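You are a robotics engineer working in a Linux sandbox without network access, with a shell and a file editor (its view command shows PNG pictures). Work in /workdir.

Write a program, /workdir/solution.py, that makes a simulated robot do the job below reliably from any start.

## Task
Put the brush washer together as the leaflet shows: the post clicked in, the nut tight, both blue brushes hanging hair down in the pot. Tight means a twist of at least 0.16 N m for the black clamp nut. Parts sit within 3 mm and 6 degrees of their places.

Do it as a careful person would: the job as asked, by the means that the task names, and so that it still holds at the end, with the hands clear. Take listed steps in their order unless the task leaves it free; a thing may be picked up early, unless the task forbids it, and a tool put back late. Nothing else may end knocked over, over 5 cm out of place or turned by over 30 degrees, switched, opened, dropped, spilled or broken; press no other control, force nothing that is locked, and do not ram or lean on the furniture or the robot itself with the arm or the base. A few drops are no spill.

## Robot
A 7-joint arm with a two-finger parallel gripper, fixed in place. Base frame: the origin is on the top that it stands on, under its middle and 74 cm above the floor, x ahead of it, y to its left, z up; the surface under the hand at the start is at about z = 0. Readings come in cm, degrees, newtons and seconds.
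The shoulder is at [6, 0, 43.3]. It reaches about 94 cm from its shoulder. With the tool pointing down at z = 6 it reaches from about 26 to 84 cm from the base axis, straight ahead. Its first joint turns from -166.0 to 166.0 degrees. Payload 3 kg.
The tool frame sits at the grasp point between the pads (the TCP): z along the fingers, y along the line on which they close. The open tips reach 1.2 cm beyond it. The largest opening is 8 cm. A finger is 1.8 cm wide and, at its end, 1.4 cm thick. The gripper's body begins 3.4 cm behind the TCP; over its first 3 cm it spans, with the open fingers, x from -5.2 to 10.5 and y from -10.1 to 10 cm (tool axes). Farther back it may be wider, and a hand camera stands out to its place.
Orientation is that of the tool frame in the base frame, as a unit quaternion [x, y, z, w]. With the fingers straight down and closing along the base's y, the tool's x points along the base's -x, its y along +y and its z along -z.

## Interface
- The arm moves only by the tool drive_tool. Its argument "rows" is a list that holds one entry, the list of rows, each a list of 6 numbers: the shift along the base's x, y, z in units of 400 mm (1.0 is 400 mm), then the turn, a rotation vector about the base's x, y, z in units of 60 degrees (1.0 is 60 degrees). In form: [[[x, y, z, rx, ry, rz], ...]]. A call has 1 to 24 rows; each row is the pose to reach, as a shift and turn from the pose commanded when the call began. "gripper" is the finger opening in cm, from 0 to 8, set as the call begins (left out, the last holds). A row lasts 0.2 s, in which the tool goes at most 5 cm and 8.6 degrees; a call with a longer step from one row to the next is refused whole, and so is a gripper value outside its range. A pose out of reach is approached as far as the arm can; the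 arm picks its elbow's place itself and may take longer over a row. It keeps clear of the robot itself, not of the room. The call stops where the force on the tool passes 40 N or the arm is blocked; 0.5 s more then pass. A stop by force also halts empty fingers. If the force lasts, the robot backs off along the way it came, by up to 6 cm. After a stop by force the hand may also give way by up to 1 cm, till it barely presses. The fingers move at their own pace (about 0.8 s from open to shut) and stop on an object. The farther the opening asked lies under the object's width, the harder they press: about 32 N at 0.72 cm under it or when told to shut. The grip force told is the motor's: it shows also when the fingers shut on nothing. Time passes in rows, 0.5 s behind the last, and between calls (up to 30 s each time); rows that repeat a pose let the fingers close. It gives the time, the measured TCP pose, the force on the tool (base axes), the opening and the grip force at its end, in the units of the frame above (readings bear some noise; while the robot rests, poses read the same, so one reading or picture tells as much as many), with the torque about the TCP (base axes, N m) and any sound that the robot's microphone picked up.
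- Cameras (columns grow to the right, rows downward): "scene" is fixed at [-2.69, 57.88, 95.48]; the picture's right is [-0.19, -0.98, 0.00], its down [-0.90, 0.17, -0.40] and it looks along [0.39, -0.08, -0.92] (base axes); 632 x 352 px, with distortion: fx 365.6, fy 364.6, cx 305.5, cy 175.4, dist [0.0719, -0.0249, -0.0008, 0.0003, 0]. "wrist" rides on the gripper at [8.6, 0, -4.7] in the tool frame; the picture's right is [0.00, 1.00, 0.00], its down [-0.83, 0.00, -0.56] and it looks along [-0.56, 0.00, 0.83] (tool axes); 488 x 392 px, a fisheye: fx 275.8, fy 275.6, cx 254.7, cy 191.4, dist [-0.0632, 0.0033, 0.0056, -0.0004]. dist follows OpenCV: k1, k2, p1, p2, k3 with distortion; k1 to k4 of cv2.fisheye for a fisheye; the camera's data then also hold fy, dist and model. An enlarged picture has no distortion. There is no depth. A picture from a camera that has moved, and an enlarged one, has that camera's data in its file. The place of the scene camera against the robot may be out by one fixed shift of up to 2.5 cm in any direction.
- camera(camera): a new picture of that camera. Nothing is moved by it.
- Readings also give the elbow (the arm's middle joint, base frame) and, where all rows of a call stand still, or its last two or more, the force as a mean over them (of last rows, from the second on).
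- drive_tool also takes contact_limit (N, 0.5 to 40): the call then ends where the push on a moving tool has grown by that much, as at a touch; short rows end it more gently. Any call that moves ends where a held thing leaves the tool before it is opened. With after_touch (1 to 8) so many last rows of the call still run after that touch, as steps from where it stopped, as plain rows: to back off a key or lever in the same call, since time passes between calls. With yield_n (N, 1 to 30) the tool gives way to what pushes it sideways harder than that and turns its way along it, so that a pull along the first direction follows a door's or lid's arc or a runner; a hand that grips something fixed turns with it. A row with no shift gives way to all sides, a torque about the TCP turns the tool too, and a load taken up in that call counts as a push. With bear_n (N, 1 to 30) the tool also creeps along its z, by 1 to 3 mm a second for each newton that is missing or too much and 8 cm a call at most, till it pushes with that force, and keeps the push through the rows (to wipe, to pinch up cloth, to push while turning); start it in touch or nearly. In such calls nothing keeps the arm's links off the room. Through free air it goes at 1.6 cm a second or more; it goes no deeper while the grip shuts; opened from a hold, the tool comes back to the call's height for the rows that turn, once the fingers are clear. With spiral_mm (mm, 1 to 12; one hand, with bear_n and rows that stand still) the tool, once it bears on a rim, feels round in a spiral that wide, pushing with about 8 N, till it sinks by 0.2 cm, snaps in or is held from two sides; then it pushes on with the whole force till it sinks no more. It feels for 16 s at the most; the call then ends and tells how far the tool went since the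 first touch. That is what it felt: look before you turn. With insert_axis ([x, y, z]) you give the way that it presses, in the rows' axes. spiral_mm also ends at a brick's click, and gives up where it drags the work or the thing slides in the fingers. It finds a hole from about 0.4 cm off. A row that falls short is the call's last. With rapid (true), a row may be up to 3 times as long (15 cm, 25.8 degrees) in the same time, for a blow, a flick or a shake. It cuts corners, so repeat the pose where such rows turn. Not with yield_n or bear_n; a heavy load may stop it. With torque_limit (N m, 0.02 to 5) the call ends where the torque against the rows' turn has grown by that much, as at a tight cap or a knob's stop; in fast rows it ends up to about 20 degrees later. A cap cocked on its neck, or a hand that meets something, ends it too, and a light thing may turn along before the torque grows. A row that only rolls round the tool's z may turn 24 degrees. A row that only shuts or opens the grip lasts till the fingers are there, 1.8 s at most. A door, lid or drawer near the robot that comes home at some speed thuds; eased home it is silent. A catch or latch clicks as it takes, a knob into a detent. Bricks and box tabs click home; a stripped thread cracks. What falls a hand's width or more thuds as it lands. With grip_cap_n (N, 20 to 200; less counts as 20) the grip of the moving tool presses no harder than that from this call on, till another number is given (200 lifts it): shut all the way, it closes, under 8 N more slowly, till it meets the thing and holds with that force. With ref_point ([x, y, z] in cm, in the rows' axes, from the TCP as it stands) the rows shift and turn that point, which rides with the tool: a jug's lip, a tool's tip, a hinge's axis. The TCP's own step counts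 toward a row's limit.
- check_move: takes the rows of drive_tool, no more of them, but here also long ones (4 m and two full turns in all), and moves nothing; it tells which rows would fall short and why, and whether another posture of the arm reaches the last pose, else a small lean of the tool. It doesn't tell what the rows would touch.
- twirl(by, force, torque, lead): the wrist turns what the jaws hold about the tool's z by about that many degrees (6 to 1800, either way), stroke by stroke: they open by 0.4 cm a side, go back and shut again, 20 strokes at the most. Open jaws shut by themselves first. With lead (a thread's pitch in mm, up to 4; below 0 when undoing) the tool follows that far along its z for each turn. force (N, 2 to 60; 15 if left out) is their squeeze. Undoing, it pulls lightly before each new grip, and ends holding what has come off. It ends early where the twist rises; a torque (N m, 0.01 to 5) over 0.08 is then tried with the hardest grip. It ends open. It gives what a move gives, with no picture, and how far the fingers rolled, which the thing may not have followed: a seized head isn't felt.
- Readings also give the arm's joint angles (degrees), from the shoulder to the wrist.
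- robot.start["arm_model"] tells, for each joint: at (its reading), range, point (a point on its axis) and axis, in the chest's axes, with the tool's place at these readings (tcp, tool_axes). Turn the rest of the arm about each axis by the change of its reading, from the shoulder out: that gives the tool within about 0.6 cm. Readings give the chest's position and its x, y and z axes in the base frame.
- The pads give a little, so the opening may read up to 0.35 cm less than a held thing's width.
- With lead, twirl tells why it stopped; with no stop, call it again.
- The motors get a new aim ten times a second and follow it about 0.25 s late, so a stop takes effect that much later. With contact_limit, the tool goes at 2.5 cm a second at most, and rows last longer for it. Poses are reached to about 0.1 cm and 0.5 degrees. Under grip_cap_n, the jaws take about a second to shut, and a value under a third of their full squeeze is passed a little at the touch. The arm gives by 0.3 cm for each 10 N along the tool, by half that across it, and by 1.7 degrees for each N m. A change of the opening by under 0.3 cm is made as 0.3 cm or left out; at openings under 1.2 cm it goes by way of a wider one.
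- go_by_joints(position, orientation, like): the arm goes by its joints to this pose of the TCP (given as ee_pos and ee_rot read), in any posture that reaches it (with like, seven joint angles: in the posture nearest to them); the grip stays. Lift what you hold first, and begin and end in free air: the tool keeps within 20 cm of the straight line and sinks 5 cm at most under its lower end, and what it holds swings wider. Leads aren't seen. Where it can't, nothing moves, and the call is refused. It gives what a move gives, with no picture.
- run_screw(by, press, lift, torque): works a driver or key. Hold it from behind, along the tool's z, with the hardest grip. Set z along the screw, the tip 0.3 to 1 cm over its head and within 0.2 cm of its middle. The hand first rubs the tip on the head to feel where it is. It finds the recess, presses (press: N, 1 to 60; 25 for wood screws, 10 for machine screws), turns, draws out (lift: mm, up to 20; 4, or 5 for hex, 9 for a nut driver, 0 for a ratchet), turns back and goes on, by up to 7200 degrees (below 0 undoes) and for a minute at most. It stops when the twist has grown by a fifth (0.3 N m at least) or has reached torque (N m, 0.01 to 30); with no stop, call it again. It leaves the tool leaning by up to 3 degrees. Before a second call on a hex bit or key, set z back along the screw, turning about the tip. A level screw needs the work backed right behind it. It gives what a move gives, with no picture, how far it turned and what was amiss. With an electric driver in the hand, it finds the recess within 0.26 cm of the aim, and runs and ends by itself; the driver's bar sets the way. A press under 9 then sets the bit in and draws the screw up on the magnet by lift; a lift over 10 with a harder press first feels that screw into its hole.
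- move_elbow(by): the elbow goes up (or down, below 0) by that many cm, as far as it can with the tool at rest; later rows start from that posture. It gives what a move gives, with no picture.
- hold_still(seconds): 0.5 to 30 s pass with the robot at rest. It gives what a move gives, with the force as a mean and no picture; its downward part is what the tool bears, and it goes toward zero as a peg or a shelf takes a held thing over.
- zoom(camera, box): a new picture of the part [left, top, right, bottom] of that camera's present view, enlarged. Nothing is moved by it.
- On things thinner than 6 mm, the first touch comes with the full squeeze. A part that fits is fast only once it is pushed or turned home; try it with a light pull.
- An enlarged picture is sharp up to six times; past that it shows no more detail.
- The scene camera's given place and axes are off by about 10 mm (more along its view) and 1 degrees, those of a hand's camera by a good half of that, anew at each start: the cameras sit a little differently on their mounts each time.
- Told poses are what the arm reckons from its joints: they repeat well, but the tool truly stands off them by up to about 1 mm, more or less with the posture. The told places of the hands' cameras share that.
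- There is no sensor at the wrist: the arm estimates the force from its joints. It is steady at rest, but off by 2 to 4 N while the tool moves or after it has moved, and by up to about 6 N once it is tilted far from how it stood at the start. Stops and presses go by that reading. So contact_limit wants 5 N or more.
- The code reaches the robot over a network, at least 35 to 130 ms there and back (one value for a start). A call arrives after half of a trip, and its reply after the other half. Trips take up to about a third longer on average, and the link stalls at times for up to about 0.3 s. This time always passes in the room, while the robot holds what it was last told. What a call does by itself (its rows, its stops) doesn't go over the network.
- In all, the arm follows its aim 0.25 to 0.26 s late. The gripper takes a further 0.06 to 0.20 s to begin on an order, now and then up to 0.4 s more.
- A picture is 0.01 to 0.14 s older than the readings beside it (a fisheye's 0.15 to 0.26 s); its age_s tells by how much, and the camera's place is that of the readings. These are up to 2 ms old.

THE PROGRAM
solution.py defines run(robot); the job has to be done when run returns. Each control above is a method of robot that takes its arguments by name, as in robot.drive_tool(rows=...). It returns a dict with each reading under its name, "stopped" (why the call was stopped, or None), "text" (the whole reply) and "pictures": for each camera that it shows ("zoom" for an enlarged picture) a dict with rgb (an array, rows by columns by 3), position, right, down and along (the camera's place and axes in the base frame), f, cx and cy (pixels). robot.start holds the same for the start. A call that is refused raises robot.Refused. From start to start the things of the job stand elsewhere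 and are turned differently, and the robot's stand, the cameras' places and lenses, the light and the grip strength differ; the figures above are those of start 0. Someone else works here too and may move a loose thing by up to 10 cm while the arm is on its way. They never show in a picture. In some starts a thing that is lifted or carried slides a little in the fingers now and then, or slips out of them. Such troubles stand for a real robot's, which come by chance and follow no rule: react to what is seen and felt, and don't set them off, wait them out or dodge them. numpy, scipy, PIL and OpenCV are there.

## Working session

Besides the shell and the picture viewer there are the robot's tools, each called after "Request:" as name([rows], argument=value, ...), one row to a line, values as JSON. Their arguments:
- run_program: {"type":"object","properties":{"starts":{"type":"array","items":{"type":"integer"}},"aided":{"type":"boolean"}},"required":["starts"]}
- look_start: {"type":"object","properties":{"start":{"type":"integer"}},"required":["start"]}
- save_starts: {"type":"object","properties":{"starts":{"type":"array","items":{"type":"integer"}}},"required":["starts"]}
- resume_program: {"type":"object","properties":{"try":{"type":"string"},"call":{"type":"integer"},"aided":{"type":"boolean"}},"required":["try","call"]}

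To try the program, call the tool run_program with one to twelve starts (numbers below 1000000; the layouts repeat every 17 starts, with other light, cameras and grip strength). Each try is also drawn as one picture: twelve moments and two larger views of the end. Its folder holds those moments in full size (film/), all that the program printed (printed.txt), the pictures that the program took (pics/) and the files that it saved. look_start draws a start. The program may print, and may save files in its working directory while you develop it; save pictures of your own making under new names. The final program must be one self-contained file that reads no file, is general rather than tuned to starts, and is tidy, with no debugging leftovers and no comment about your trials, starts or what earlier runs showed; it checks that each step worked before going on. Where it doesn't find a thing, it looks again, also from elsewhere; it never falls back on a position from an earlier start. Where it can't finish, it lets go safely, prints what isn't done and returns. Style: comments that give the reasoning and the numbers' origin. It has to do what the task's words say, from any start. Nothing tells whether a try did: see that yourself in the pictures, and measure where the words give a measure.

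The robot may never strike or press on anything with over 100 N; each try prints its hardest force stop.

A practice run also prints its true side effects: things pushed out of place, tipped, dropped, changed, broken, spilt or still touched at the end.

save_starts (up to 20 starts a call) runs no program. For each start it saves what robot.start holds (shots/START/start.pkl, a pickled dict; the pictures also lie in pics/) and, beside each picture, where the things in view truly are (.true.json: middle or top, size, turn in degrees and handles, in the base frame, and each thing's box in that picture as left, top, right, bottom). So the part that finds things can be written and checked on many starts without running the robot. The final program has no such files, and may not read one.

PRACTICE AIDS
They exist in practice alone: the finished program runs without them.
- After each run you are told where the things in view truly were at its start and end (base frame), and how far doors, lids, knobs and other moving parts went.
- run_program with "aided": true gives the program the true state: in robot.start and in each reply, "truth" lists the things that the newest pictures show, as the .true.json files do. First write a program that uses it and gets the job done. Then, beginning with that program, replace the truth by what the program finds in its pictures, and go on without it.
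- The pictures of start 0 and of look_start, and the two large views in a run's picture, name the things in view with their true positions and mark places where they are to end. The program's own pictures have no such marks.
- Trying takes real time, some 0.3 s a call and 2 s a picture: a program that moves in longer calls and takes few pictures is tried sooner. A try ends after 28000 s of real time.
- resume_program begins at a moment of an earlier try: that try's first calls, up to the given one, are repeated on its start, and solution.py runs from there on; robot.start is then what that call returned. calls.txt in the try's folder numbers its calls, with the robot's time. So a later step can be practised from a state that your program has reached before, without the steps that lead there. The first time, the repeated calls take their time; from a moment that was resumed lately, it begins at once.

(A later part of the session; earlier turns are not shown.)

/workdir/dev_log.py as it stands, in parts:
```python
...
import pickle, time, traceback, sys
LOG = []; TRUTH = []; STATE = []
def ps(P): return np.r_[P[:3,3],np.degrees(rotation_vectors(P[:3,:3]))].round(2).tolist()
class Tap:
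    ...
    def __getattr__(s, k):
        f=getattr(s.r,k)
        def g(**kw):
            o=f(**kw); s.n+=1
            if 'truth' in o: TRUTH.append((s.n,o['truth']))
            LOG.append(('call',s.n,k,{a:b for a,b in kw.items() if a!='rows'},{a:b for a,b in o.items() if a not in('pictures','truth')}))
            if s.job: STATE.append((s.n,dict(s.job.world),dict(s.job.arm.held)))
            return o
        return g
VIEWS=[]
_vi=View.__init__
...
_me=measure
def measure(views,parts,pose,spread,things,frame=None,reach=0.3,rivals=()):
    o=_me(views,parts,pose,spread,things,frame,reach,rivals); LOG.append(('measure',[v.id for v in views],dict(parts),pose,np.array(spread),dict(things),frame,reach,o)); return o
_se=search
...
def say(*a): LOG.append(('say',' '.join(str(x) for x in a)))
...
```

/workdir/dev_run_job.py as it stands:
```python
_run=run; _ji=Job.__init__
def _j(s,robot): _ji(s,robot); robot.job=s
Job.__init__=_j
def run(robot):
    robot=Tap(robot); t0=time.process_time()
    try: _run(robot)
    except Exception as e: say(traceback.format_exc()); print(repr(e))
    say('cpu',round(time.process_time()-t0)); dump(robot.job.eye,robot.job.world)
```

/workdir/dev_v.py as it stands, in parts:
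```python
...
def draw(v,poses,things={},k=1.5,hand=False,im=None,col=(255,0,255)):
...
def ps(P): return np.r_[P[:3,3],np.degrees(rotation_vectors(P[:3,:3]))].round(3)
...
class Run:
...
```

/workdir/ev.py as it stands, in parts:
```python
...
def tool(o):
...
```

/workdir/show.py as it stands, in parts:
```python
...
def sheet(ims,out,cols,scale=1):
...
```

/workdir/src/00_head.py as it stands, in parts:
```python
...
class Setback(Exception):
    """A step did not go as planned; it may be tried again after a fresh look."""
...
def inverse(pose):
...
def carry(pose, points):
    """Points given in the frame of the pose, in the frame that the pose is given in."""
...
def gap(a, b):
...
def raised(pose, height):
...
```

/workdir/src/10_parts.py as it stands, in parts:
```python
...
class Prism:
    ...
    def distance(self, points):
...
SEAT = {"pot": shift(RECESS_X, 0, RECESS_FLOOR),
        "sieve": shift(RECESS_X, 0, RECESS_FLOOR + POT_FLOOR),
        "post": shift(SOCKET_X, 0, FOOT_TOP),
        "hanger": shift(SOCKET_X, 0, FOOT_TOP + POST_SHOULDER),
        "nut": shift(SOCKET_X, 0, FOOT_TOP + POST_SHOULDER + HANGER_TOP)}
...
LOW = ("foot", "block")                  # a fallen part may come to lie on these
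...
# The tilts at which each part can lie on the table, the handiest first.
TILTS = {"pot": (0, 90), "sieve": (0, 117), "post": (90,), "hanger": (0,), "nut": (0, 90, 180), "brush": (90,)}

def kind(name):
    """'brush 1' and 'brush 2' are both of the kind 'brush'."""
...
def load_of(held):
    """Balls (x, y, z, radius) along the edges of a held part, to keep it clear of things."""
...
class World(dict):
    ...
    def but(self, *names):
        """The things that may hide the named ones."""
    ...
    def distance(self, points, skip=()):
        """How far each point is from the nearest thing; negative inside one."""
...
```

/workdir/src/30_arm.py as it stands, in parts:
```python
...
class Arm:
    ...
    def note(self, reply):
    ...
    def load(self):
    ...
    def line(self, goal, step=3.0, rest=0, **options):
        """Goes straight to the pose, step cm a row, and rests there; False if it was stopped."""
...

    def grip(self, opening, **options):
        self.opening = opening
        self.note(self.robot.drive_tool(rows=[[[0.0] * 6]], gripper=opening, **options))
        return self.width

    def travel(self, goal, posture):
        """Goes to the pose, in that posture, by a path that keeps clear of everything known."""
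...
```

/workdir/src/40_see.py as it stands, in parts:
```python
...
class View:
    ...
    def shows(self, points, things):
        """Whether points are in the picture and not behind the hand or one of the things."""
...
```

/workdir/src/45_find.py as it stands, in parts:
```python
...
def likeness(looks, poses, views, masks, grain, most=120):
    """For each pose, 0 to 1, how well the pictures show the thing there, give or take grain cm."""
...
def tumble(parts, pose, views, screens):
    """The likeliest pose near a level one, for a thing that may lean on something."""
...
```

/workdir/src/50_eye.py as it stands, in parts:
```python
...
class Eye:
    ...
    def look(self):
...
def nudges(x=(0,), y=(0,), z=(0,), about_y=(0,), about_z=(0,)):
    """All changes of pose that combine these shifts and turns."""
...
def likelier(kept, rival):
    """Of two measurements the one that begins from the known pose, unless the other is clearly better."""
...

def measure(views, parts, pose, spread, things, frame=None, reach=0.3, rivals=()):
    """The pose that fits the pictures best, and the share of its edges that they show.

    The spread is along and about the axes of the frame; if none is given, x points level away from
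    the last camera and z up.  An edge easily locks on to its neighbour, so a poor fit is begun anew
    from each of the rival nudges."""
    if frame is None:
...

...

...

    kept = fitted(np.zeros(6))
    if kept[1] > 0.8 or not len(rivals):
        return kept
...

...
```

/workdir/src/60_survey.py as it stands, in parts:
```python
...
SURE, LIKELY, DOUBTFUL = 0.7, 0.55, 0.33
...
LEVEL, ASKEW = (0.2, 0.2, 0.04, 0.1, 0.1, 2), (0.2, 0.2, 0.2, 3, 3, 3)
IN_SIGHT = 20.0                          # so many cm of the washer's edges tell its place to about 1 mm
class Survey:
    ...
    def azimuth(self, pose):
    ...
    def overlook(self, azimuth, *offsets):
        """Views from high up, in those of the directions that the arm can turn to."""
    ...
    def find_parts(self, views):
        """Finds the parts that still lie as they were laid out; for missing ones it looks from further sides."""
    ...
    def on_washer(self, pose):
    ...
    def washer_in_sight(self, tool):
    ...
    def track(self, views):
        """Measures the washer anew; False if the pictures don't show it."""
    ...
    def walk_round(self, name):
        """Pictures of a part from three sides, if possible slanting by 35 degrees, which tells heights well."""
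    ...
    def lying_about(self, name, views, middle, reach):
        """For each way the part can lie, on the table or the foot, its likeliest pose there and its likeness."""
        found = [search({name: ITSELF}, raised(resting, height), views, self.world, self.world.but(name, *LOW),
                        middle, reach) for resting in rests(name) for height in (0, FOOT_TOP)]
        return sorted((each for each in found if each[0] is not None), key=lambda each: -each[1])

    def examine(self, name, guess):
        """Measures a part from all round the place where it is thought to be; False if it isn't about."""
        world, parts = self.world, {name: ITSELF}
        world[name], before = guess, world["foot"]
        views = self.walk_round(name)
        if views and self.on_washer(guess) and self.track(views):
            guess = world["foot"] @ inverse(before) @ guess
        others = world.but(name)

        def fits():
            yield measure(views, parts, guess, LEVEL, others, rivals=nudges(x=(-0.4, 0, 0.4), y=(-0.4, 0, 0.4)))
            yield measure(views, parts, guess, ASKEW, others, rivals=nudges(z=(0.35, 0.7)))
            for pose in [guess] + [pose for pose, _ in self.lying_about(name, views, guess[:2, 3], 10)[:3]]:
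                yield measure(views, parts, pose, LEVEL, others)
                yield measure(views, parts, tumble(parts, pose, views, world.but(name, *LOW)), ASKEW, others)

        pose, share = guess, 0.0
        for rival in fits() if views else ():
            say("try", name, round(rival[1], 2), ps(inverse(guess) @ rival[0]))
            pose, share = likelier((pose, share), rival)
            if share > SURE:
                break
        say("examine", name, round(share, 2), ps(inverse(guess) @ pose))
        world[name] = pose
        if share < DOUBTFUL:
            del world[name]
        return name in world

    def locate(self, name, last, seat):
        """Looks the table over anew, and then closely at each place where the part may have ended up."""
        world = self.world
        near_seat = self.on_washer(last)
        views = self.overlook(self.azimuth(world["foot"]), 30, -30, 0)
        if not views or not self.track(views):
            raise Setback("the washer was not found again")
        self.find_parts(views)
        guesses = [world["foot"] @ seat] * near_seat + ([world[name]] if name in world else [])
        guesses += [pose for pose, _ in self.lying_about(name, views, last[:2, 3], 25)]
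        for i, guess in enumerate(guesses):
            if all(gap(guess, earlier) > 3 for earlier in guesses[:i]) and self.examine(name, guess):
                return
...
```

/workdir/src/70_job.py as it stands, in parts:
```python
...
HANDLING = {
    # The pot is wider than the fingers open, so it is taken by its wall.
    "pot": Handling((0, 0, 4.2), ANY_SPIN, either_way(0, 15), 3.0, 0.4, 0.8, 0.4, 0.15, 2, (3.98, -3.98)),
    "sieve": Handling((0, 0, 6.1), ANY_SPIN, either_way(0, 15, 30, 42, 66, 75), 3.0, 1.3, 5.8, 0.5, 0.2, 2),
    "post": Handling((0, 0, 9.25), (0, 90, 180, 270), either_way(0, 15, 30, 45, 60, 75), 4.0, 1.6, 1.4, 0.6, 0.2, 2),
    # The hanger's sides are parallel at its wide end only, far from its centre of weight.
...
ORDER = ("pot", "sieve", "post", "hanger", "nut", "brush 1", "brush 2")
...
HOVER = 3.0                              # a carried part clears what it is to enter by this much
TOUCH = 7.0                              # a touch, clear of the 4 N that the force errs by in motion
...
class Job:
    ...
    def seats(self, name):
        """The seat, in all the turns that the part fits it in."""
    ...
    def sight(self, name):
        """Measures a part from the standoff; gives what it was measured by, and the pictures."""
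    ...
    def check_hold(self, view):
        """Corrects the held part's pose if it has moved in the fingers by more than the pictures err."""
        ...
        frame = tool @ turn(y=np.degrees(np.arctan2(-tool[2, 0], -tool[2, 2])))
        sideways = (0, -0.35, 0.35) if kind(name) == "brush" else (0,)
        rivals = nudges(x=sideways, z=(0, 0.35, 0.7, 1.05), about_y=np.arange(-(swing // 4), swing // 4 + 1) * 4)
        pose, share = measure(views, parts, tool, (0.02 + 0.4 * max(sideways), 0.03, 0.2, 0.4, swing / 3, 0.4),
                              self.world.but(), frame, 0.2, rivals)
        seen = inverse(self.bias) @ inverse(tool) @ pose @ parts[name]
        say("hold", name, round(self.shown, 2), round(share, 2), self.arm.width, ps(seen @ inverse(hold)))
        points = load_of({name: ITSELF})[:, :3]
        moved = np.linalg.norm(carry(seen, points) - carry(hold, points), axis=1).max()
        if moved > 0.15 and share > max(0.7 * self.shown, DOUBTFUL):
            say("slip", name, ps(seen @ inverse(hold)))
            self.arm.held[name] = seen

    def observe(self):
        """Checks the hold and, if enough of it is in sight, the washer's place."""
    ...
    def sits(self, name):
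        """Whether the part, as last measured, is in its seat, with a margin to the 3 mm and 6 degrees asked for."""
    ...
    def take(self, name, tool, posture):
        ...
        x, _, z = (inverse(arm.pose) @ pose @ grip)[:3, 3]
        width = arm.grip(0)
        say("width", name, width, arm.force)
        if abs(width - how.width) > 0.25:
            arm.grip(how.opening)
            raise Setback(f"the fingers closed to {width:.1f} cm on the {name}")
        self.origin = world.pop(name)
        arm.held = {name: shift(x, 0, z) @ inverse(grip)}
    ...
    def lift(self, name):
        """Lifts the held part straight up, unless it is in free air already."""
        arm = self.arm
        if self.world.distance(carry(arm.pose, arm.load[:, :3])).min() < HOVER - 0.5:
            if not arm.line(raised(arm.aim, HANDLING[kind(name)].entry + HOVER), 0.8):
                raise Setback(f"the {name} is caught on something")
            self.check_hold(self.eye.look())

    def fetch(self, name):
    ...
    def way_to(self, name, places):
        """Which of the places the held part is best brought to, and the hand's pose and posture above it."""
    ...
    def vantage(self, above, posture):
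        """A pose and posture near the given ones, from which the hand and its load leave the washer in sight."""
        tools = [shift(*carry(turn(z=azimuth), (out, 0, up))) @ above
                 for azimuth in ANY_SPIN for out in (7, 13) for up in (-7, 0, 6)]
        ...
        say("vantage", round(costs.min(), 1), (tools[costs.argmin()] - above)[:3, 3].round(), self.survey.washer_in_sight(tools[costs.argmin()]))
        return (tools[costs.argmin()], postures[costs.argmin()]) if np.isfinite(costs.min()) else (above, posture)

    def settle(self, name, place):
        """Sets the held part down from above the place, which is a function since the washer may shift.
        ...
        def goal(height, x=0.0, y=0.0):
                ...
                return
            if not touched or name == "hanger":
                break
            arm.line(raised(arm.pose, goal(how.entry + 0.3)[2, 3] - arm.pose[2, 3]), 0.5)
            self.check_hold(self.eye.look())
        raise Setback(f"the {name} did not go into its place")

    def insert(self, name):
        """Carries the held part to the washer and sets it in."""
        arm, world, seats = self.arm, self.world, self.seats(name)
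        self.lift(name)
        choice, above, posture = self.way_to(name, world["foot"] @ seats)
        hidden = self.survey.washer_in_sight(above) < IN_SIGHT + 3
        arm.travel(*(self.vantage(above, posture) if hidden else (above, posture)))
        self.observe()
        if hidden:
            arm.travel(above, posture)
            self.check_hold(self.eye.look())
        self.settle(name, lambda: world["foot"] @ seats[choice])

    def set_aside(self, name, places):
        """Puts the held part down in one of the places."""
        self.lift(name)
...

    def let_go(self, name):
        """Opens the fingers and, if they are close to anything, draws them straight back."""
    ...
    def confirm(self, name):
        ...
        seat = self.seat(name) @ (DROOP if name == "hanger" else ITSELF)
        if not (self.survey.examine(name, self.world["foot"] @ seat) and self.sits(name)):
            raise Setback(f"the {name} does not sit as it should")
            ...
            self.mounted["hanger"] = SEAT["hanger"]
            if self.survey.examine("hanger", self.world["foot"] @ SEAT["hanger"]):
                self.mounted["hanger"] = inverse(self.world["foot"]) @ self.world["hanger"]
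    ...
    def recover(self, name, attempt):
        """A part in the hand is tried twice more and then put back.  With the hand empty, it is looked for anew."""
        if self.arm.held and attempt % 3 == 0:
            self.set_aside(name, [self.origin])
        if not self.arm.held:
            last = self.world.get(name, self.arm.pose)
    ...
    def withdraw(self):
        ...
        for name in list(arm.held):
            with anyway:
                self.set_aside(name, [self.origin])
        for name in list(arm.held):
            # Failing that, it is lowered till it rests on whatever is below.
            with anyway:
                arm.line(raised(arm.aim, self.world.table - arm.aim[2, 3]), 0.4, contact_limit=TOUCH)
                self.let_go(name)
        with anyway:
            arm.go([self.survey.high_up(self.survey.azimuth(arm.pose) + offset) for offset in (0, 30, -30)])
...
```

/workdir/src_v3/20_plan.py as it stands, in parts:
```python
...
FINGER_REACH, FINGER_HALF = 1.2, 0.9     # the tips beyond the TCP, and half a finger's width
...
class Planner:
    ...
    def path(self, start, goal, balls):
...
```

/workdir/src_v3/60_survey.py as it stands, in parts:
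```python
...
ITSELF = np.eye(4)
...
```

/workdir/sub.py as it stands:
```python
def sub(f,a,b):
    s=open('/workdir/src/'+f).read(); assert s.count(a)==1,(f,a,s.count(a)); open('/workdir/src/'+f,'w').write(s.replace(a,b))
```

```bash
cd /workdir; python score.py '019*' | cut -c1-260; python ev.py 019_start101 100-330 | cut -c1-200 | head -90
```

```text
019_101 BAD  pot 0.11 sie 0.22 pos 19.53/90 han 32.68 nut 29.16 y46 b 20.42/90 b 23.19/90 620s cpu 126 | the sieve is not between the fingers ; the post did not click in ; the post did not go into its place ; the post did not go into its place ; the post did n
019_104 ok   pot 0.07 sie 0.08 pos 0.11 han 0.07 nut 0.12 y-1 b 0.13 b 0.11 700s cpu 86 |  | hanger brush
019_110 ok   pot 0.11 sie 0.03 pos 0.08 han 0.05 nut 0.09 y-1 b 0.25 b 0.19 814s cpu 173 |  | hanger
019_111 ok   pot 0.10 sie 0.02 pos 0.08 han 0.10 nut 0.10 y-1 b 0.28 b 0.12 693s cpu 90 |  | hanger brush brush
# 019_start101 table -0.14
107 v35 foot 0.74 [0.02 -0.12 -0.01 0.0 -0.0 0.11]  F(0.17 -0.05 0.06)
123 v41 try sieve 0.56 [0.44 0.16 -0.04 0.07 -0.02 -0.0] 
123 v41 try sieve 0.34 [-0.05 0.02 -0.0 0.3 1.15 0.14] 
123 v41 try sieve 0.32 [-0.02 -0.0 -0.01 0.01 0.04 0.01] 
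123 v41 try sieve 0.62 [0.51 0.16 -0.1 0.33 -0.79 1.36] 
123 v41 try sieve 0.58 [0.47 0.17 -0.04 0.08 -0.08 -0.04] 
123 v41 try sieve 0.62 [0.51 0.16 -0.1 0.26 -0.79 1.53] 
123 v41 try sieve 0.24 [-1.29 3.2 3.8 113.9 30.43 18.65] 
123 v41 try sieve 0.23 [-1.4 3.38 4.06 113.15 31.09 16.87] 
123 v41 try sieve 0.2 [-0.89 2.85 5.58 114.15 29.24 17.92] 
123 v41 try sieve 0.26 [-1.21 3.19 4.63 110.29 46.74 4.74] 
123 v41 examine sieve 0.56 [0.44 0.16 -0.04 0.07 -0.02 -0.0] 
123 v41 plan sieve [1.4] [[0.0 0.0 6.1 0.04 -0.01 -0.02]] 
128 v43 sight sieve 0.75 [0.04 -0.04 0.11 -0.02 0.01 -0.01] 
133 v45 near sieve 0.71 0.74 [0.01 0.01 0.03 -0.06 0.03 0.03] 
135 v45 width sieve 1.36 [ 0.23 -0.39  1.64]  H(0.10 0.01 0.03) t0
138 v47 bias 0.74 [-0.01 -0.0 0.03 0.15 0.16 0.0]  H(0.10 0.01 0.03) t0
142 v49 hold sieve 0.74 0.7 1.36 [-0.01 -0.0 0.01 0.0 -0.04 -0.0]  H(0.02 0.07 0.06) t0
148 v51 hold sieve 0.74 0.74 1.36 [-0.0 -0.0 0.01 -0.04 -0.03 -0.0]  H(0.01 0.06 0.07) t0
149 v52 foot 0.73 [-0.05 0.11 0.11 -0.0 -0.0 -0.21]  H(0.01 0.06 0.07) t0 F(0.06 -0.11 -0.15)
153 v54 hold sieve 0.74 0.68 1.36 [0.01 -0.0 -0.0 -0.05 0.03 -0.0]  H(0.06 -0.02 -0.00) t0
154 v55 foot 0.69 [0.0 0.02 0.1 -0.0 -0.0 -0.14]  H(0.06 -0.02 -0.00) t0 F(0.04 -0.11 -0.28)
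157 v55 lower True 0.11 [0.02 -0.02 -0.11 -0.05 -0.22 -0.21] [-1.4  0.4  1.1]  F(0.04 -0.11 -0.28)
157 v55 miss sieve 0.01 0.11 
172 v61 foot 0.83 [0.01 -0.01 0.02 0.0 0.0 0.17]  F(0.05 -0.10 -0.11)
172 v61 try sieve 0.68 [-0.07 -0.02 0.01 -0.12 0.1 -0.02] 
172 v61 try sieve 0.69 [-0.08 -0.02 0.0 -0.39 0.37 -0.02] 
172 v61 try sieve 0.68 [-0.07 -0.02 0.01 -0.12 0.1 -0.02] 
172 v61 try sieve 0.36 [-0.19 -1.45 -1.12 21.35 10.7 -3.19] 
172 v61 try sieve 0.42 [-0.99 -2.17 4.2 86.27 91.98 56.35] 
172 v61 try sieve 0.3 [-0.78 -1.48 4.77 103.17 81.65 50.86] 
172 v61 try sieve 0.41 [1.5 -1.29 2.39 6.38 151.2 92.71] 
172 v61 try sieve 0.33 [1.66 -0.98 2.91 -44.79 -130.67 -95.57] 
172 v61 try sieve 0.43 [-3.81 -0.75 -1.4 0.0 -0.01 -96.89] 
172 v61 try sieve 0.4 [-3.6 -1.65 -2.16 -1.0 -4.38 -90.26] 
172 v61 examine sieve 0.68 [-0.07 -0.02 0.01 -0.12 0.1 -0.02] 
172 v61 == post 0 
172 v61 plan post [4.7] [[0.0 0.0 9.25 0.04 0.0 -0.0]] 
177 v63 sight post 0.79 [-0.01 -0.01 0.05 -0.0 -0.05 -0.13] 
182 v65 near post 0.82 0.77 [-0.0 -0.0 0.03 0.01 -0.0 -0.03] 
184 v65 width post 1.6 [ 0.92 -0.81  1.56]  H(-0.01 -0.05 0.06) t0
187 v67 bias 0.67 [-0.07 -0.02 -0.02 0.01 0.02 -0.05]  H(-0.01 -0.04 0.06) t0
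187 v67 miss post 17.19 0.27  H(-0.01 -0.04 0.06) t0
191 v69 hold post 0.67 0.41 0.46 [-0.01 -0.0 1.07 0.04 -0.13 -0.01]  H(-0.00 -0.02 -3.11) t0
196 v71 hold post 0.67 0.19 0.5 [0.01 0.0 1.09 -0.08 0.47 0.0]  H(-0.07 0.81 -3.11) t8
197 v72 foot 0.77 [0.08 0.01 0.06 0.0 -0.0 -0.0]  H(-0.07 0.81 -3.11) t8 F(0.03 -0.02 -0.12)
201 v74 hold post 0.67 0.34 0.48 [0.01 -0.01 0.69 0.3 0.01 -0.02]  H(-0.12 0.09 -2.98) t1
202 v75 foot 0.81 [0.0 0.02 0.08 0.0 -0.0 0.05]  H(-0.12 0.09 -2.98) t1 F(0.01 -0.02 -0.07)
204 v75 lower True 4.45 [-0.6 0.19 -4.45 -0.09 -0.46 0.05] [-0.5  0.4  1. ]  H(-0.31 0.07 -2.92) t2 F(0.01 -0.02 -0.07)
204 v75 miss post 0.7 4.45  H(-0.31 0.07 -2.92) t2
208 v77 hold post 0.67 0.37 0.48 [0.02 0.02 1.1 0.03 0.0 0.03]  H(-0.46 0.05 -2.93) t3
210 v77 lower True 4.45 [-1.13 0.37 -4.45 -0.39 -1.17 -0.06] [-0.2  0.8  2. ]  H(-0.39 0.04 -2.91) t2 F(0.01 -0.02 -0.07)
210 v77 miss post 1.39 4.46  H(-0.39 0.04 -2.91) t2
214 v79 hold post 0.67 0.33 0.48 [0.02 0.02 0.71 -0.08 0.13 0.04]  H(-0.60 0.02 -2.91) t4
216 v79 lower True 4.46 [-1.87 0.58 -4.46 -0.15 -1.39 -0.18] [0.9 0.4 2.2]  H(-0.43 0.01 -2.92) t3 F(0.01 -0.02 -0.07)
216 v79 miss post 2.18 4.47  H(-0.43 0.01 -2.92) t3
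220 v81 hold post 0.67 0.34 0.48 [0.03 0.02 0.7 -0.13 -0.06 0.05]  H(-0.74 0.01 -2.90) t5
222 v81 lower True 4.47 [-2.54 0.8 -4.47 -0.14 -1.5 -0.29] [-1.6  0.9  4.4]  H(-0.47 0.01 -2.93) t3 F(0.01 -0.02 -0.07)
222 v81 miss post 2.9 4.48  H(-0.47 0.01 -2.93) t3
226 v83 hold post 0.67 0.33 0.48 [0.03 0.03 0.7 -0.17 0.02 0.05]  H(-0.78 0.03 -2.89) t5
228 v83 lower True 4.44 [-2.67 0.8 -4.44 -0.42 -2.55 -0.41] [-1.   0.2  4.8]  H(-0.32 -0.00 -2.90) t1 F(0.01 -0.02 -0.07)
228 v83 miss post 3.2 4.46  H(-0.32 -0.00 -2.90) t1
232 v85 hold post 0.67 0.37 0.48 [0.07 0.04 1.07 -0.26 -0.22 0.09]  H(-0.62 0.08 -2.88) t3
234 v85 lower True 4.44 [-2.82 0.84 -4.44 -0.84 -3.15 -0.41] [-0.8  0.8  5.6]  H(-0.14 0.03 -2.91) t1 F(0.01 -0.02 -0.07)
234 v85 miss post 3.47 4.46  H(-0.14 0.03 -2.91) t1
238 v87 hold post 0.67 0.36 0.48 [0.05 0.04 0.72 -0.31 -0.08 0.06]  H(-0.47 0.01 -2.89) t1
240 v87 lower True 4.43 [-2.97 0.77 -4.43 -0.82 -3.49 -0.29] [-1.   0.7  5.3]  H(-0.02 -0.11 -2.92) t3 F(0.01 -0.02 -0.07)
240 v87 miss post 3.65 4.46  H(-0.02 -0.11 -2.92) t3
244 v89 hold post 0.67 0.36 0.48 [0.08 0.04 1.07 -0.34 0.05 0.07]  H(-0.37 0.00 -2.90) t1
246 v89 lower True 4.4 [-2.93 0.87 -4.4 -1.02 -4.08 -0.3] [-1.6  0.7  5.6]  H(0.17 -0.05 -2.90) t5 F(0.01 -0.02 -0.07)
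246 v89 miss post 3.73 4.43  H(0.17 -0.05 -2.90) t5
250 v91 hold post 0.67 0.26 0.48 [0.0 0.02 0.01 -0.17 0.15 0.05]  H(-0.23 -0.05 -2.91) t2
252 v91 lower True 4.41 [-2.97 0.87 -4.41 -1.22 -4.55 -0.41] [-1.1  0.2  5.3]  H(0.17 -0.02 -2.92) t6 F(0.01 -0.02 -0.07)
252 v91 miss post 3.85 4.45  H(0.17 -0.02 -2.92) t6
256 v93 hold post 0.67 0.36 0.48 [0.1 0.03 1.05 -0.17 -0.0 0.06]  H(-0.13 0.05 -2.90) t4
258 v93 lower True 4.36 [-3.15 0.89 -4.36 -1.1 -4.66 -0.53] [-0.7  0.   5.4]  H(0.39 -0.06 -2.89) t7 F(0.01 -0.02 -0.07)
258 v93 miss post 4.04 4.4  H(0.39 -0.06 -2.89) t7
262 v95 hold post 0.67 0.25 0.48 [0.0 0.03 0.01 -0.19 0.15 0.05]  H(-0.07 -0.01 -2.89) t5
264 v95 lower True 4.35 [-3.27 0.81 -4.35 -0.98 -4.65 -0.64] [-1.7  0.7  4.7]  H(0.47 -0.12 -2.89) t8 F(0.01 -0.02 -0.07)
264 v95 miss post 4.14 4.39  H(0.47 -0.12 -2.89) t8
268 v97 hold post 0.67 0.24 0.48 [0.0 0.03 -0.01 -0.12 0.27 0.05]  H(0.06 -0.03 -2.91) t5
270 v97 lower True 4.37 [-3.44 0.85 -4.37 -1.18 -5.12 -0.53] [-2.3  0.5  5.5]  H(0.34 -0.05 -2.90) t8 F(0.01 -0.02 -0.07)
270 v97 miss post 4.39 4.42  H(0.34 -0.05 -2.90) t8
274 v99 hold post 0.67 0.4 0.48 [0.11 0.02 1.02 0.09 0.67 0.04]  H(0.09 -0.05 -2.91) t6
276 v99 lower True 4.27 [-3.12 0.65 -4.27 -1.45 -4.45 -0.41] [-1.7 -0.8  5. ]  H(0.73 -0.12 -2.83) t11 F(0.01 -0.02 -0.07)
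276 v99 miss post 3.94 4.31  H(0.73 -0.12 -2.83) t11
280 v101 hold post 0.67 0.49 0.48 [0.11 0.01 1.06 0.07 0.32 0.01]  H(0.53 0.02 -1.85) t9
280 v101 slip post [0.11 0.01 1.06 0.07 0.32 0.01]  H(0.53 0.02 -1.85) t9
282 v101 lower True 0.89 [0.69 -0.02 -0.89 0.2 0.21 -0.06] [-0.4  0.2  3.1]  H(3.57 -0.06 -1.06) t33 F(0.01 -0.02 -0.07)
```

```bash
cd /workdir; python ev.py 019_start101 60-107 | cut -c1-150 | head -50; python ev.py '019_start1[01][04]' examine slip lower sight near| cut -c1-130
```

```text
# 019_start101 table -0.14
60 v18 hold pot 0.45 0.46 0.44 [-0.0 0.01 0.02 0.09 -0.2 0.11]  H(-0.03 0.08 0.02) t1
61 v19 foot 0.73 [0.03 -0.05 0.13 -0.0 0.0 0.12]  H(-0.03 0.08 0.02) t1 F(0.09 -0.02 0.05)
65 v21 hold pot 0.45 0.49 0.44 [-0.0 0.01 0.02 0.06 -0.15 0.02]  H(-0.01 0.04 0.04) t1
66 v22 foot 0.76 [-0.02 0.03 0.14 0.0 -0.0 0.01]  H(-0.01 0.04 0.04) t1 F(0.06 -0.04 0.06)
68 v22 lower True 0.07 [-0.02 0.09 -0.07 -0.36 -0.04 -0.1] [0.2 0.2 1.4]  F(0.06 -0.04 0.06)
68 v22 miss pot 0.12 0.1 
83 v28 foot 0.78 [-0.04 0.02 0.05 0.0 0.0 -0.1]  F(0.05 -0.08 -0.04)
83 v28 try pot 0.6 [0.06 -0.04 -0.0 -0.05 -0.14 -0.01] 
83 v28 try pot 0.61 [0.08 -0.06 0.0 -0.26 -0.38 1.77] 
83 v28 try pot 0.6 [0.06 -0.04 -0.0 -0.05 -0.14 -0.01] 
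83 v28 try pot 0.62 [0.06 -0.12 0.02 -0.75 0.21 3.44] 
83 v28 try pot 0.28 [-0.09 -0.15 0.65 0.03 0.08 -97.06] 
83 v28 try pot 0.65 [0.09 -0.08 0.04 1.02 0.19 -92.36] 
83 v28 try pot 0.25 [0.48 -0.23 -0.96 -0.01 0.02 -96.98] 
83 v28 try pot 0.64 [0.11 -0.12 0.03 0.3 -0.95 -82.38] 
83 v28 try pot 0.23 [0.09 0.83 4.97 90.06 -0.07 -0.07] 
83 v28 try pot 0.24 [0.03 2.81 2.19 70.93 17.92 -0.02] 
83 v28 examine pot 0.6 [0.06 -0.04 -0.0 -0.05 -0.14 -0.01] 
83 v28 == sieve 0 
83 v28 plan sieve [5.1] [[0.0 0.0 6.1 -39.0 145.55 10.45]] 
89 v30 sight sieve 0.71 [0.56 0.01 0.04 -0.03 -0.04 -0.0] 
94 v32 near sieve 0.37 0.01 [0.0 -0.0 0.0 -0.03 -0.04 -0.01] 
94 v32 setback the sieve is not between the fingers 
94 v32 == sieve 1 
107 v35 foot 0.74 [0.02 -0.12 -0.01 0.0 -0.0 0.11]  F(0.17 -0.05 0.06)
# 019_start104 table -0.04
37 v9 sight pot 0.74 [-0.03 -0.01 0.0 -0.01 0.1 -0.01] 
42 v11 near pot 0.69 0.61 [-0.0 0.0 0.0 0.04 0.02 -0.04] 
64 v21 lower True 0.02 [-0.03 0.01 -0.02 0.4 -0.11 -0.05] [-1.9  1.5 -0.1]  F(0.05 0.02 -0.35)
79 v27 examine pot 0.78 [0.03 0.03 -0.02 0.1 -0.22 0.04] 
85 v29 sight sieve 0.76 [0.16 0.2 -0.02 0.07 -0.05 0.04] 
90 v31 near sieve 0.78 0.77 [0.0 -0.01 0.0 0.05 0.02 0.04] 
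114 v41 lower True -0.03 [0.02 0.0 0.03 -0.03 -0.13 -0.05] [-0.7  2.6 -0.8]  F(0.01 -0.00 -0.36)
129 v47 examine sieve 0.82 [-0.1 -0.01 -0.03 -0.08 0.16 -0.05] 
135 v49 sight post 0.85 [0.04 -0.03 0.0 0.1 0.04 0.01] 
140 v51 near post 0.85 0.81 [0.0 -0.01 -0.0 -0.02 0.01 0.16] 
162 v61 lower True 0.1 [0.03 -0.06 -0.1 -0.22 -0.31 -0.13] [-1.2  1.8 -0.4]  H(-0.14 -0.00 0.08) t0 F(-0.01 0.06 -0.35)
182 v67 examine post 0.74 [-0.03 0.02 0.08 0.01 0.0 0.4] 
188 v69 sight hanger 0.85 [0.01 0.05 0.01 -0.01 -0.01 -0.05] 
193 v71 near hanger 0.89 0.88 [0.01 0.0 0.04 0.01 -0.06 0.03] 
221 v82 lower False -0.1 [-0.01 -0.06 0.1 0.2 0.23 -0.32] [ 1.4 -0.9 -0.5]  H(-0.08 0.00 0.01) t1 F(-0.04 0.09 -0.64)
224 v84 slip hanger [-0.01 -0.01 -0.01 0.03 1.0 -0.04] 
239 v90 examine hanger 0.91 [-0.05 0.03 0.07 -0.06 -0.29 0.08] 
245 v92 sight nut 0.77 [0.07 -0.1 0.02 0.01 0.02 0.01] 
250 v94 near nut 0.73 0.68 [-0.05 0.09 0.1 0.05 0.04 0.0] 
272 v104 lower True 0.75 [-0.2 -0.04 -0.72 -0.18 0.17 -0.25] [-0.9  0.3  0.8]  F(0.06 0.04 -0.34)
293 v110 examine nut 0.65 [0.01 -0.0 0.09 0.01 0.04 -0.02] 
306 v116 examine hanger 0.91 [-0.02 0.04 0.08 -0.07 -0.0 -0.44] 
313 v118 sight brush 1 0.89 [-0.04 0.02 -0.0 -0.0 0.13 -0.0] 
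317 v119 near brush 1 0.88 0.84 [0.01 0.04 0.0 -0.01 0.03 0.0] 
342 v126 lower True 0.02 [-0.0 -0.02 -0.04 -0.01 -0.26 -0.29] [-2.9  3.  -0.3]  H(-0.02 -0.01 -0.11) t1 F(0.10 0.02 -0.36)
345 v128 slip brush 1 [-0.01 -0.0 0.07 0.03 -0.54 -0.06]  H(-0.07 -0.07 0.01) t1
362 v135 examine brush 1 0.83 [-0.06 -0.05 0.07 -0.04 -0.04 0.02] 
368 v137 sight brush 2 0.9 [-0.09 0.04 -0.07 -0.0 -0.15 -0.0] 
372 v138 near brush 2 0.88 0.82 [0.01 0.06 -0.0 0.02 -0.01 0.0] 
396 v144 lower True 0.05 [-0.05 -0.01 -0.01 -0.29 0.02 -0.12] [-4.   4.8  0.4]  H(-0.06 -0.04 -0.12) t0 F(-0.00 0.01 0.07)
417 v153 examine brush 2 0.79 [-0.02 0.1 0.04 -0.04 -0.04 0.0] 
430 v159 examine brush 1 0.8 [-0.05 -0.11 0.05 -0.02 -0.0 0.0] 
# 019_start110 table -0.10
42 v10 sight pot 0.59 [0.06 -0.01 -0.05 0.05 -0.08 0.02] 
47 v12 near pot 0.51 0.47 [0.04 -0.03 0.08 0.07 -0.06 0.02] 
69 v22 lower True 0.0 [-0.01 -0.08 -0.0 0.34 -0.12 0.05] [ 0.1 -1.5  1.6]  F(0.09 -0.02 0.02)
84 v28 examine pot 0.56 [-0.04 -0.03 -0.03 -0.1 -0.02 -0.06] 
91 v30 sight sieve 0.69 [0.64 0.13 -0.01 0.02 -0.06 -0.01] 
96 v32 near sieve 0.77 0.73 [-0.01 -0.0 0.02 0.06 -0.02 -0.01] 
119 v42 lower True -0.02 [-0.03 -0.06 0.02 0.04 0.11 -0.25] [0.1 0.  0.1]  F(0.03 -0.01 0.06)
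135 v48 examine sieve 0.67 [0.0 -0.04 0.01 -0.06 0.1 -0.02] 
141 v50 sight post 0.83 [0.07 -0.03 0.03 -0.08 -0.04 -0.37] 
146 v52 near post 0.83 0.81 [0.01 0.01 0.02 -0.03 -0.03 -0.0] 
168 v62 lower True 0.2 [-0.07 -0.08 -0.2 -0.34 0.12 0.25] [-0.4 -0.9  1. ]  H(0.00 -0.06 0.10) t0 F(-0.01 0.02 -0.10)
189 v68 examine post 0.64 [-0.01 0.01 0.06 0.01 -0.04 0.45] 
195 v70 sight hanger 0.85 [0.12 -0.1 0.09 -0.0 -0.04 0.22] 
200 v72 near hanger 0.86 0.86 [0.01 0.0 0.07 -0.02 -0.04 -0.02] 
228 v83 lower False -0.08 [0.04 0.08 0.09 -0.04 0.06 0.6] [-0.2 -3.8  3.2]  H(0.04 0.02 0.09) t2 F(-0.03 0.15 0.21)
231 v85 slip hanger [-0.02 0.01 -0.0 -0.1 1.86 -0.07] 
248 v91 examine hanger 0.65 [-0.01 0.06 0.04 0.04 -0.21 -0.63] 
253 v93 sight nut 0.62 [0.23 -0.16 0.03 -0.01 0.0 0.01] 
258 v95 near nut 0.61 0.56 [-0.07 -0.0 0.12 -0.03 -0.01 -0.0] 
280 v105 lower True 0.71 [-0.05 0.0 -0.71 -0.11 0.02 0.15] [ 0.2 -1.8  0.6]  F(-0.01 0.03 0.06)
298 v111 examine nut 0.69 [-0.03 0.03 0.05 0.0 0.03 0.01] 
311 v117 examine hanger 0.75 [-0.03 0.04 0.03 -0.02 -0.1 -1.52] 
316 v119 sight brush 1 0.84 [0.16 0.05 -0.1 0.05 0.35 -0.0] 
321 v121 near brush 1 0.88 0.86 [0.01 0.11 0.07 0.12 0.01 -0.0] 
350 v132 lower True -0.03 [-0.03 -0.06 0.0 -0.2 0.1 -0.01] [-0.6 -2.3  0.1]  H(-0.09 0.10 0.00) t0 F(-0.08 -0.14 0.55)
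371 v141 examine brush 1 0.67 [0.1 -0.05 0.06 -0.02 -0.09 0.02] 
378 v143 sight brush 2 0.84 [0.23 0.05 0.02 0.05 0.16 -0.0] 
383 v145 near brush 2 0.87 0.84 [0.01 0.12 0.08 0.11 0.02 -0.0] 
414 v156 lower True -0.03 [-0.03 0.08 0.04 0.38 -0.02 -0.1] [ 0.  -1.2 -0.4]  H(-0.09 0.10 -0.25) t1 F(0.10 -0.20 0.00)
436 v165 examine brush 2 0.72 [-0.05 -0.04 0.04 0.09 0.12 0.07] 
449 v171 examine brush 1 0.69 [0.1 -0.04 0.06 0.05 -0.04 0.05] 
```

```bash
cd /workdir; cat > tmp/t30.py <<'E'
import sys,time; sys.path.insert(0,'.')
from dev_v import *
R=Run('019_start101'); ims=[]
for e in R.log:
    if e[0]=='measure' and e[1] in([69],[71],[74],[77]) and 'post' in e[2]:
        _,ids,parts,pose,spread,things,frame,reach,o=e; V=[R.V[i] for i in ids]; t=time.time()
        p,s=measure(V,parts,pose,spread,things,frame,reach,nudges(z=np.arange(0,4,.35)))
        print(ids,o[1],s,ps(inverse(pose)@p),time.time()-t)
        p2,s2=measure(V,parts,pose,spread,things,frame,reach,nudges(z=np.arange(0,4,.35),about_y=(-8,-4,0,4,8)))
        print(ids,o[1],s2,ps(inverse(pose)@p2),time.time()-t)
        ims.append(draw(V[0],{n:p@a for n,a in parts.items()},things,1.0))
sheet(ims,'tmp/a.png',2)
E
python tmp/t30.py
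```

```text
[69] 0.4088596748931311 0.7736495355069484 [-0.029 -0.004  3.121  0.028  0.158 -0.031] 0.20358633995056152
[69] 0.4088596748931311 0.7736495355069484 [-0.029 -0.004  3.121  0.028  0.158 -0.031] 1.1203339099884033
[71] 0.18967872413867895 0.32714191391746167 [ 0.014  0.001  2.179 -0.081  0.224  0.001] 0.18631291389465332
[71] 0.18967872413867895 0.32714191391746167 [ 0.014  0.001  2.179 -0.081  0.224  0.001] 1.1173038482666016
[74] 0.3359006170000652 0.37519026343103673 [ 0.046 -0.022  3.125  0.269  0.055 -0.044] 0.1911160945892334
[74] 0.3359006170000652 0.4963683650621099 [ 0.03  -0.019  2.07   0.426  4.223 -0.043] 1.1033177375793457
[77] 0.3663698583560832 0.38918524128051424 [ 0.063  0.014  2.836  0.062 -0.029  0.006] 0.18386483192443848
[77] 0.3663698583560832 0.49686870547921824 [ 0.04  -0.     1.755  0.356  8.39  -0.032] 1.1031196117401123
```

View /workdir/tmp/a.png

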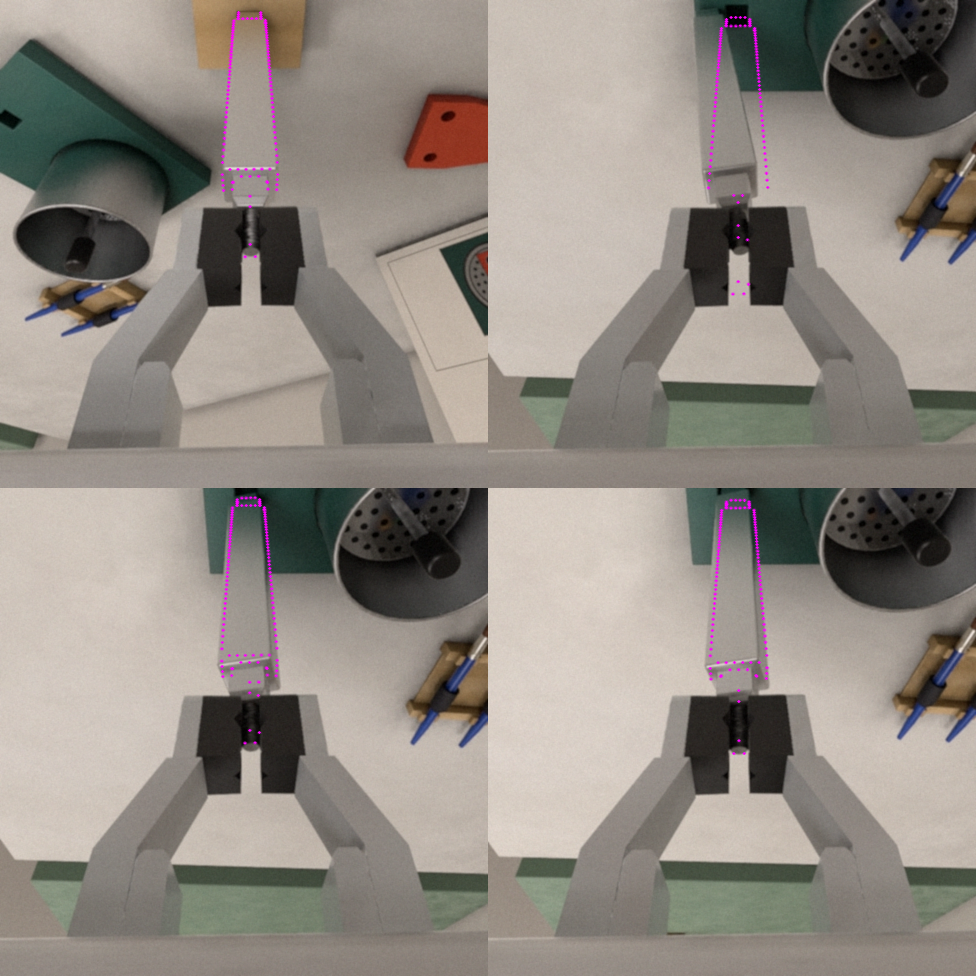

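```bash
cd /workdir; python - <<'E'
import sys; sys.path.insert(0,'/workdir')
from sub import sub
J='70_job.py'
sub(J,'''        sideways = (0, -0.35, 0.35) if kind(name) == "brush" else (0,)
        rivals = nudges(x=sideways, z=(0, 0.35, 0.7, 1.05), about_y=np.arange(-(swing // 4), swing // 4 + 1) * 4)
        pose, share = measure(views, parts, tool, (0.02 + 0.4 * max(sideways), 0.03, 0.2, 0.4, swing / 3, 0.4),
                              self.world.but(), frame, 0.2, rivals)
        seen = inverse(self.bias) @ inverse(tool) @ pose @ parts[name]
        say("hold", name, round(self.shown, 2), round(share, 2), self.arm.width, ps(seen @ inverse(hold)))
        points = load_of({name: ITSELF})[:, :3]
''','''        sideways = (0, -0.35, 0.35) if kind(name) == "brush" else (0,)
        points = load_of({name: ITSELF})[:, :3]
        farthest = carry(tool @ hold, points)[:, 2].max() - tool[2, 3] + FINGER_REACH
        rivals = nudges(x=sideways, z=np.arange(0, max(farthest, 0.4), 0.35),
                        about_y=np.arange(-(swing // 4), swing // 4 + 1) * 4)
        pose, share = measure(views, parts, tool, (0.02 + 0.4 * max(sideways), 0.03, 0.2, 0.4, swing / 3, 0.4),
                              self.world.but(), frame, 0.2, rivals, enough=0.9 * self.shown)
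        seen = inverse(self.bias) @ inverse(tool) @ pose @ parts[name]
        say("hold", name, round(self.shown, 2), round(share, 2), self.arm.width, ps(seen @ inverse(hold)))
''')
sub('50_eye.py','reach=0.3, rivals=()):','reach=0.3, rivals=(), enough=0.8):')
sub('50_eye.py','if kept[1] > 0.8 or','if kept[1] > enough or')
sub('50_eye.py','''so a poor fit is begun anew
    from each of the rival nudges."""''','''so a fit whose share is
    not enough is begun anew from each of the rival nudges."""''')
sub(J,'''    def observe(self):''','''    def well_gripped(self, name):
        """False if the fingers are on a thinner or thicker piece of the part than was meant."""
        return abs(self.arm.width - HANDLING[kind(name)].width) < 0.25

    def observe(self):''')
sub(J,'''        width = arm.grip(0)
        say("width", name, width, arm.force)
        if abs(width - how.width) > 0.25:
            arm.grip(how.opening)
            raise Setback(f"the fingers closed to {width:.1f} cm on the {name}")
''','''        arm.grip(0)
        say("width", name, arm.width, arm.force)
        if not self.well_gripped(name):
            raise Setback(f"the fingers closed to {arm.width:.1f} cm on the {name}")
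''')
sub('30_arm.py','''    def grip(self, opening, **options):
        self.opening = opening
        self.note(self.robot.drive_tool(rows=[[[0.0] * 6]], gripper=opening, **options))
        return self.width
''','''    def grip(self, opening):
        self.opening = opening
        self.note(self.robot.drive_tool(rows=[[[0.0] * 6]], gripper=opening))
''')
sub(J,'''        """Lifts the held part straight up, unless it is in free air already."""
        arm = self.arm
        if self.world.distance(carry(arm.pose, arm.load[:, :3])).min() < HOVER - 0.5:
            if not arm.line(raised(arm.aim, HANDLING[kind(name)].entry + HOVER), 0.8):
                raise Setback(f"the {name} is caught on something")
            self.check_hold(self.eye.look())
''','''        """Lifts the held part straight up into free air, and further if it slides down in the fingers."""
        arm = self.arm
        for height in (HANDLING[kind(name)].entry + HOVER, HOVER):
            if self.world.distance(carry(arm.pose, arm.load[:, :3])).min() > HOVER / 2:
                return
            if not arm.line(raised(arm.aim, height), 0.8):
                raise Setback(f"the {name} is caught on something")
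            self.check_hold(self.eye.look())
''')
sub(J,'''            if not touched or name == "hanger":
                break
            arm.line(raised(arm.pose, goal(how.entry + 0.3)[2, 3] - arm.pose[2, 3]), 0.5)
            self.check_hold(self.eye.look())
''','''            rise = goal(how.entry + 0.3)[2, 3] - arm.pose[2, 3]
            if not touched or rise < 0 or name == "hanger":
                break
            arm.line(raised(arm.pose, rise), 0.5)
            self.check_hold(self.eye.look())
''')
sub(J,'''        self.lift(name)
        choice, above, posture = self.way_to(name, world["foot"] @ seats)
        hidden = self.survey.washer_in_sight(above) < IN_SIGHT + 3
        arm.travel(*(self.vantage(above, posture) if hidden else (above, posture)))
        self.observe()
        if hidden:
            arm.travel(above, posture)
            self.check_hold(self.eye.look())
        self.settle(name, lambda: world["foot"] @ seats[choice])
''','''        self.lift(name)
        choice, above, posture = self.way_to(name, world["foot"] @ seats)
        hidden = self.survey.washer_in_sight(above) < IN_SIGHT + 3
        for stop in [self.vantage(above, posture)] * hidden + [(above, posture)] if hidden else [(above, posture)]:
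            if not self.well_gripped(name):
                break
            arm.travel(*stop)
            self.observe()
        if not self.well_gripped(name):
            raise Setback(f"the {name} has slid out of its grip")
        self.settle(name, lambda: world["foot"] @ seats[choice])
''')
sub(J,'''        hidden = self.survey.washer_in_sight(above) < IN_SIGHT + 3
        for stop in [self.vantage(above, posture)] * hidden + [(above, posture)] if hidden else [(above, posture)]:
            if not self.well_gripped(name):
                break
            arm.travel(*stop)
            self.observe()
''','''        for stop in self.vantage(above, posture) + [(above, posture)]:
            if self.well_gripped(name):
                arm.travel(*stop)
                self.observe()
''')
sub(J,'''        """A pose and posture near the given ones, from which the hand and its load leave the washer in sight."""
''','''        """If the hand and its load would hide the washer there: a pose and posture near by that show it."""
        if self.survey.washer_in_sight(above) > IN_SIGHT + 3:
            return []
''')
sub(J,'''        return (tools[costs.argmin()], postures[costs.argmin()]) if np.isfinite(costs.min()) else (above, posture)''','''        return [(tools[costs.argmin()], postures[costs.argmin()])] if np.isfinite(costs.min()) else []''')
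sub(J,'''    def let_go(self, name):''','''    def put_back(self, name):
        """Returns the held part to where it was taken from or, failing that, lowers it onto whatever is below."""
        arm = self.arm
        with suppress(Setback):
            self.set_aside(name, [self.origin])
        if arm.held:
            arm.line(raised(arm.aim, self.world.table - arm.aim[2, 3]), 0.4, contact_limit=TOUCH)
            self.let_go(name)

    def let_go(self, name):''')
sub(J,'''        if self.arm.held and attempt % 3 == 0:
            self.set_aside(name, [self.origin])
''','''        if self.arm.held and (attempt % 3 == 0 or not self.well_gripped(name)):
            self.put_back(name)
''')
sub(J,'''            with anyway:
                self.set_aside(name, [self.origin])
        for name in list(arm.held):
            # Failing that, it is lowered till it rests on whatever is below.
            with anyway:
                arm.line(raised(arm.aim, self.world.table - arm.aim[2, 3]), 0.4, contact_limit=TOUCH)
                self.let_go(name)
''','''            with anyway:
                self.put_back(name)
''')
sub(J,'''        if not (self.survey.examine(name, self.world["foot"] @ seat) and self.sits(name)):''','''        if self.survey.examine(name, self.world["foot"] @ seat) < DOUBTFUL or not self.sits(name):''')
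sub(J,'''            if self.survey.examine("hanger", self.world["foot"] @ SEAT["hanger"]):''','''            if self.survey.examine("hanger", self.world["foot"] @ SEAT["hanger"]) > LIKELY:''')
S='60_survey.py'
s=open('/workdir/src/'+S).read()
i=s.index('    def examine(')
s=s[:i]+'''    def examine(self, name, guess):
        """Measures a part from all round the place where it is thought to be; gives the share of it that shows."""
        world, parts = self.world, {name: ITSELF}
        world[name], before = guess, world["foot"]
        views = self.walk_round(name)
        if not views:
            return 0.0
        if self.on_washer(guess) and self.track(views):
            guess = world["foot"] @ inverse(before) @ guess
        others = world.but(name)
        best = likelier(measure(views, parts, guess, LEVEL, others, rivals=nudges(x=(-0.4, 0, 0.4), y=(-0.4, 0, 0.4))),
                        measure(views, parts, guess, ASKEW, others, rivals=nudges(z=(0.35, 0.7))))
        say("try", name, round(best[1], 2), ps(inverse(guess) @ best[0]))
        if best[1] < LIKELY:
            for pose in [guess] + self.lying_about(name, views, guess[:2, 3], 10)[:3]:
                leaning = tumble(parts, pose, views, world.but(name, *LOW))
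                best = likelier(best, likelier(measure(views, parts, pose, LEVEL, others),
                                               measure(views, parts, leaning, ASKEW, others)))
                say("try", name, round(best[1], 2), ps(inverse(guess) @ best[0]))
        say("examine", name, round(best[1], 2), ps(inverse(guess) @ best[0]))
        world[name] = best[0]
        return best[1]

    def locate(self, name, last, seat):
        """Looks the table over anew, and then closely at each place where the part may have ended up."""
        world = self.world
        near_seat = self.on_washer(last)
        views = self.overlook(self.azimuth(world["foot"]), 30, -30, 0)
        if not views or not self.track(views):
            raise Setback("the washer was not found again")
        self.find_parts(views)
        guesses = [world["foot"] @ seat] * near_seat + ([world[name]] if name in world else [])
        guesses += self.lying_about(name, views, last[:2, 3], 25)
        best = None, DOUBTFUL
        for i, guess in enumerate(guesses):
            if best[1] < LIKELY and all(gap(guess, earlier) > 3 for earlier in guesses[:i]):
                share = self.examine(name, guess)
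                best = max(best, (world[name], share), key=lambda each: each[1])
        world.pop(name, None)
        if best[0] is None:
            raise Setback(f"the {name} was not found")
        world[name] = best[0]

'''
open('/workdir/src/'+S,'w').write(s)
sub(S,'''        """For each way the part can lie, on the table or the foot, its likeliest pose there and its likeness."""''','''        """The part's likeliest pose for each way that it can lie on the table or the foot, the best first."""''')
sub(S,'''        return sorted((each for each in found if each[0] is not None), key=lambda each: -each[1])''','''        return [pose for pose, score in sorted(found, key=lambda each: -each[1]) if score > 0.05]''')
sub('10_parts.py','"post": (90,)','"post": (90, 0)')
s=open('/workdir/dev_log.py').read()
s=s.replace('reach=0.3,rivals=()):','reach=0.3,rivals=(),enough=0.8):').replace('frame,reach,rivals);','frame,reach,rivals,enough);')
s=s.replace('''        def g(**kw):
            o=f(**kw); s.n+=1''','''        def g(**kw):
            if DROP and k=='go_by_joints' and s.job.arm.held and (name:=list(s.job.arm.held)[0]) in DROP:
                DROP.remove(name); s.rnd=getattr(s,'rnd',None) or np.random.default_rng(int(s.start['ee_pos'][0]*100)%9973+SEED)
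                if s.rnd.random()<.6:
                    s.r.drive_tool(rows=[[[*(s.rnd.normal(0,1.5,2)/40),2/40,*(s.rnd.normal(0,3,3)/60)]]]); s.n+=1
                s.r.drive_tool(rows=[[[0.]*6]],gripper=min(s.job.arm.width+1.2,8)); s.n+=1; say('DROP',name)
                return s.drive_tool(rows=[[[0.]*6]],gripper=0)
            o=f(**kw); s.n+=1''').replace('LOG = [];','DROP=[]; SEED=0\nLOG = [];')
open('/workdir/dev_log.py','w').write(s)
open('/workdir/dev_run_drop.py','w').write(open('/workdir/dev_run_job.py').read()+'DROP=list(ORDER); SEED=0\n')
E
sh mk.sh dev_run_drop.py
```

```text
(no output)
```

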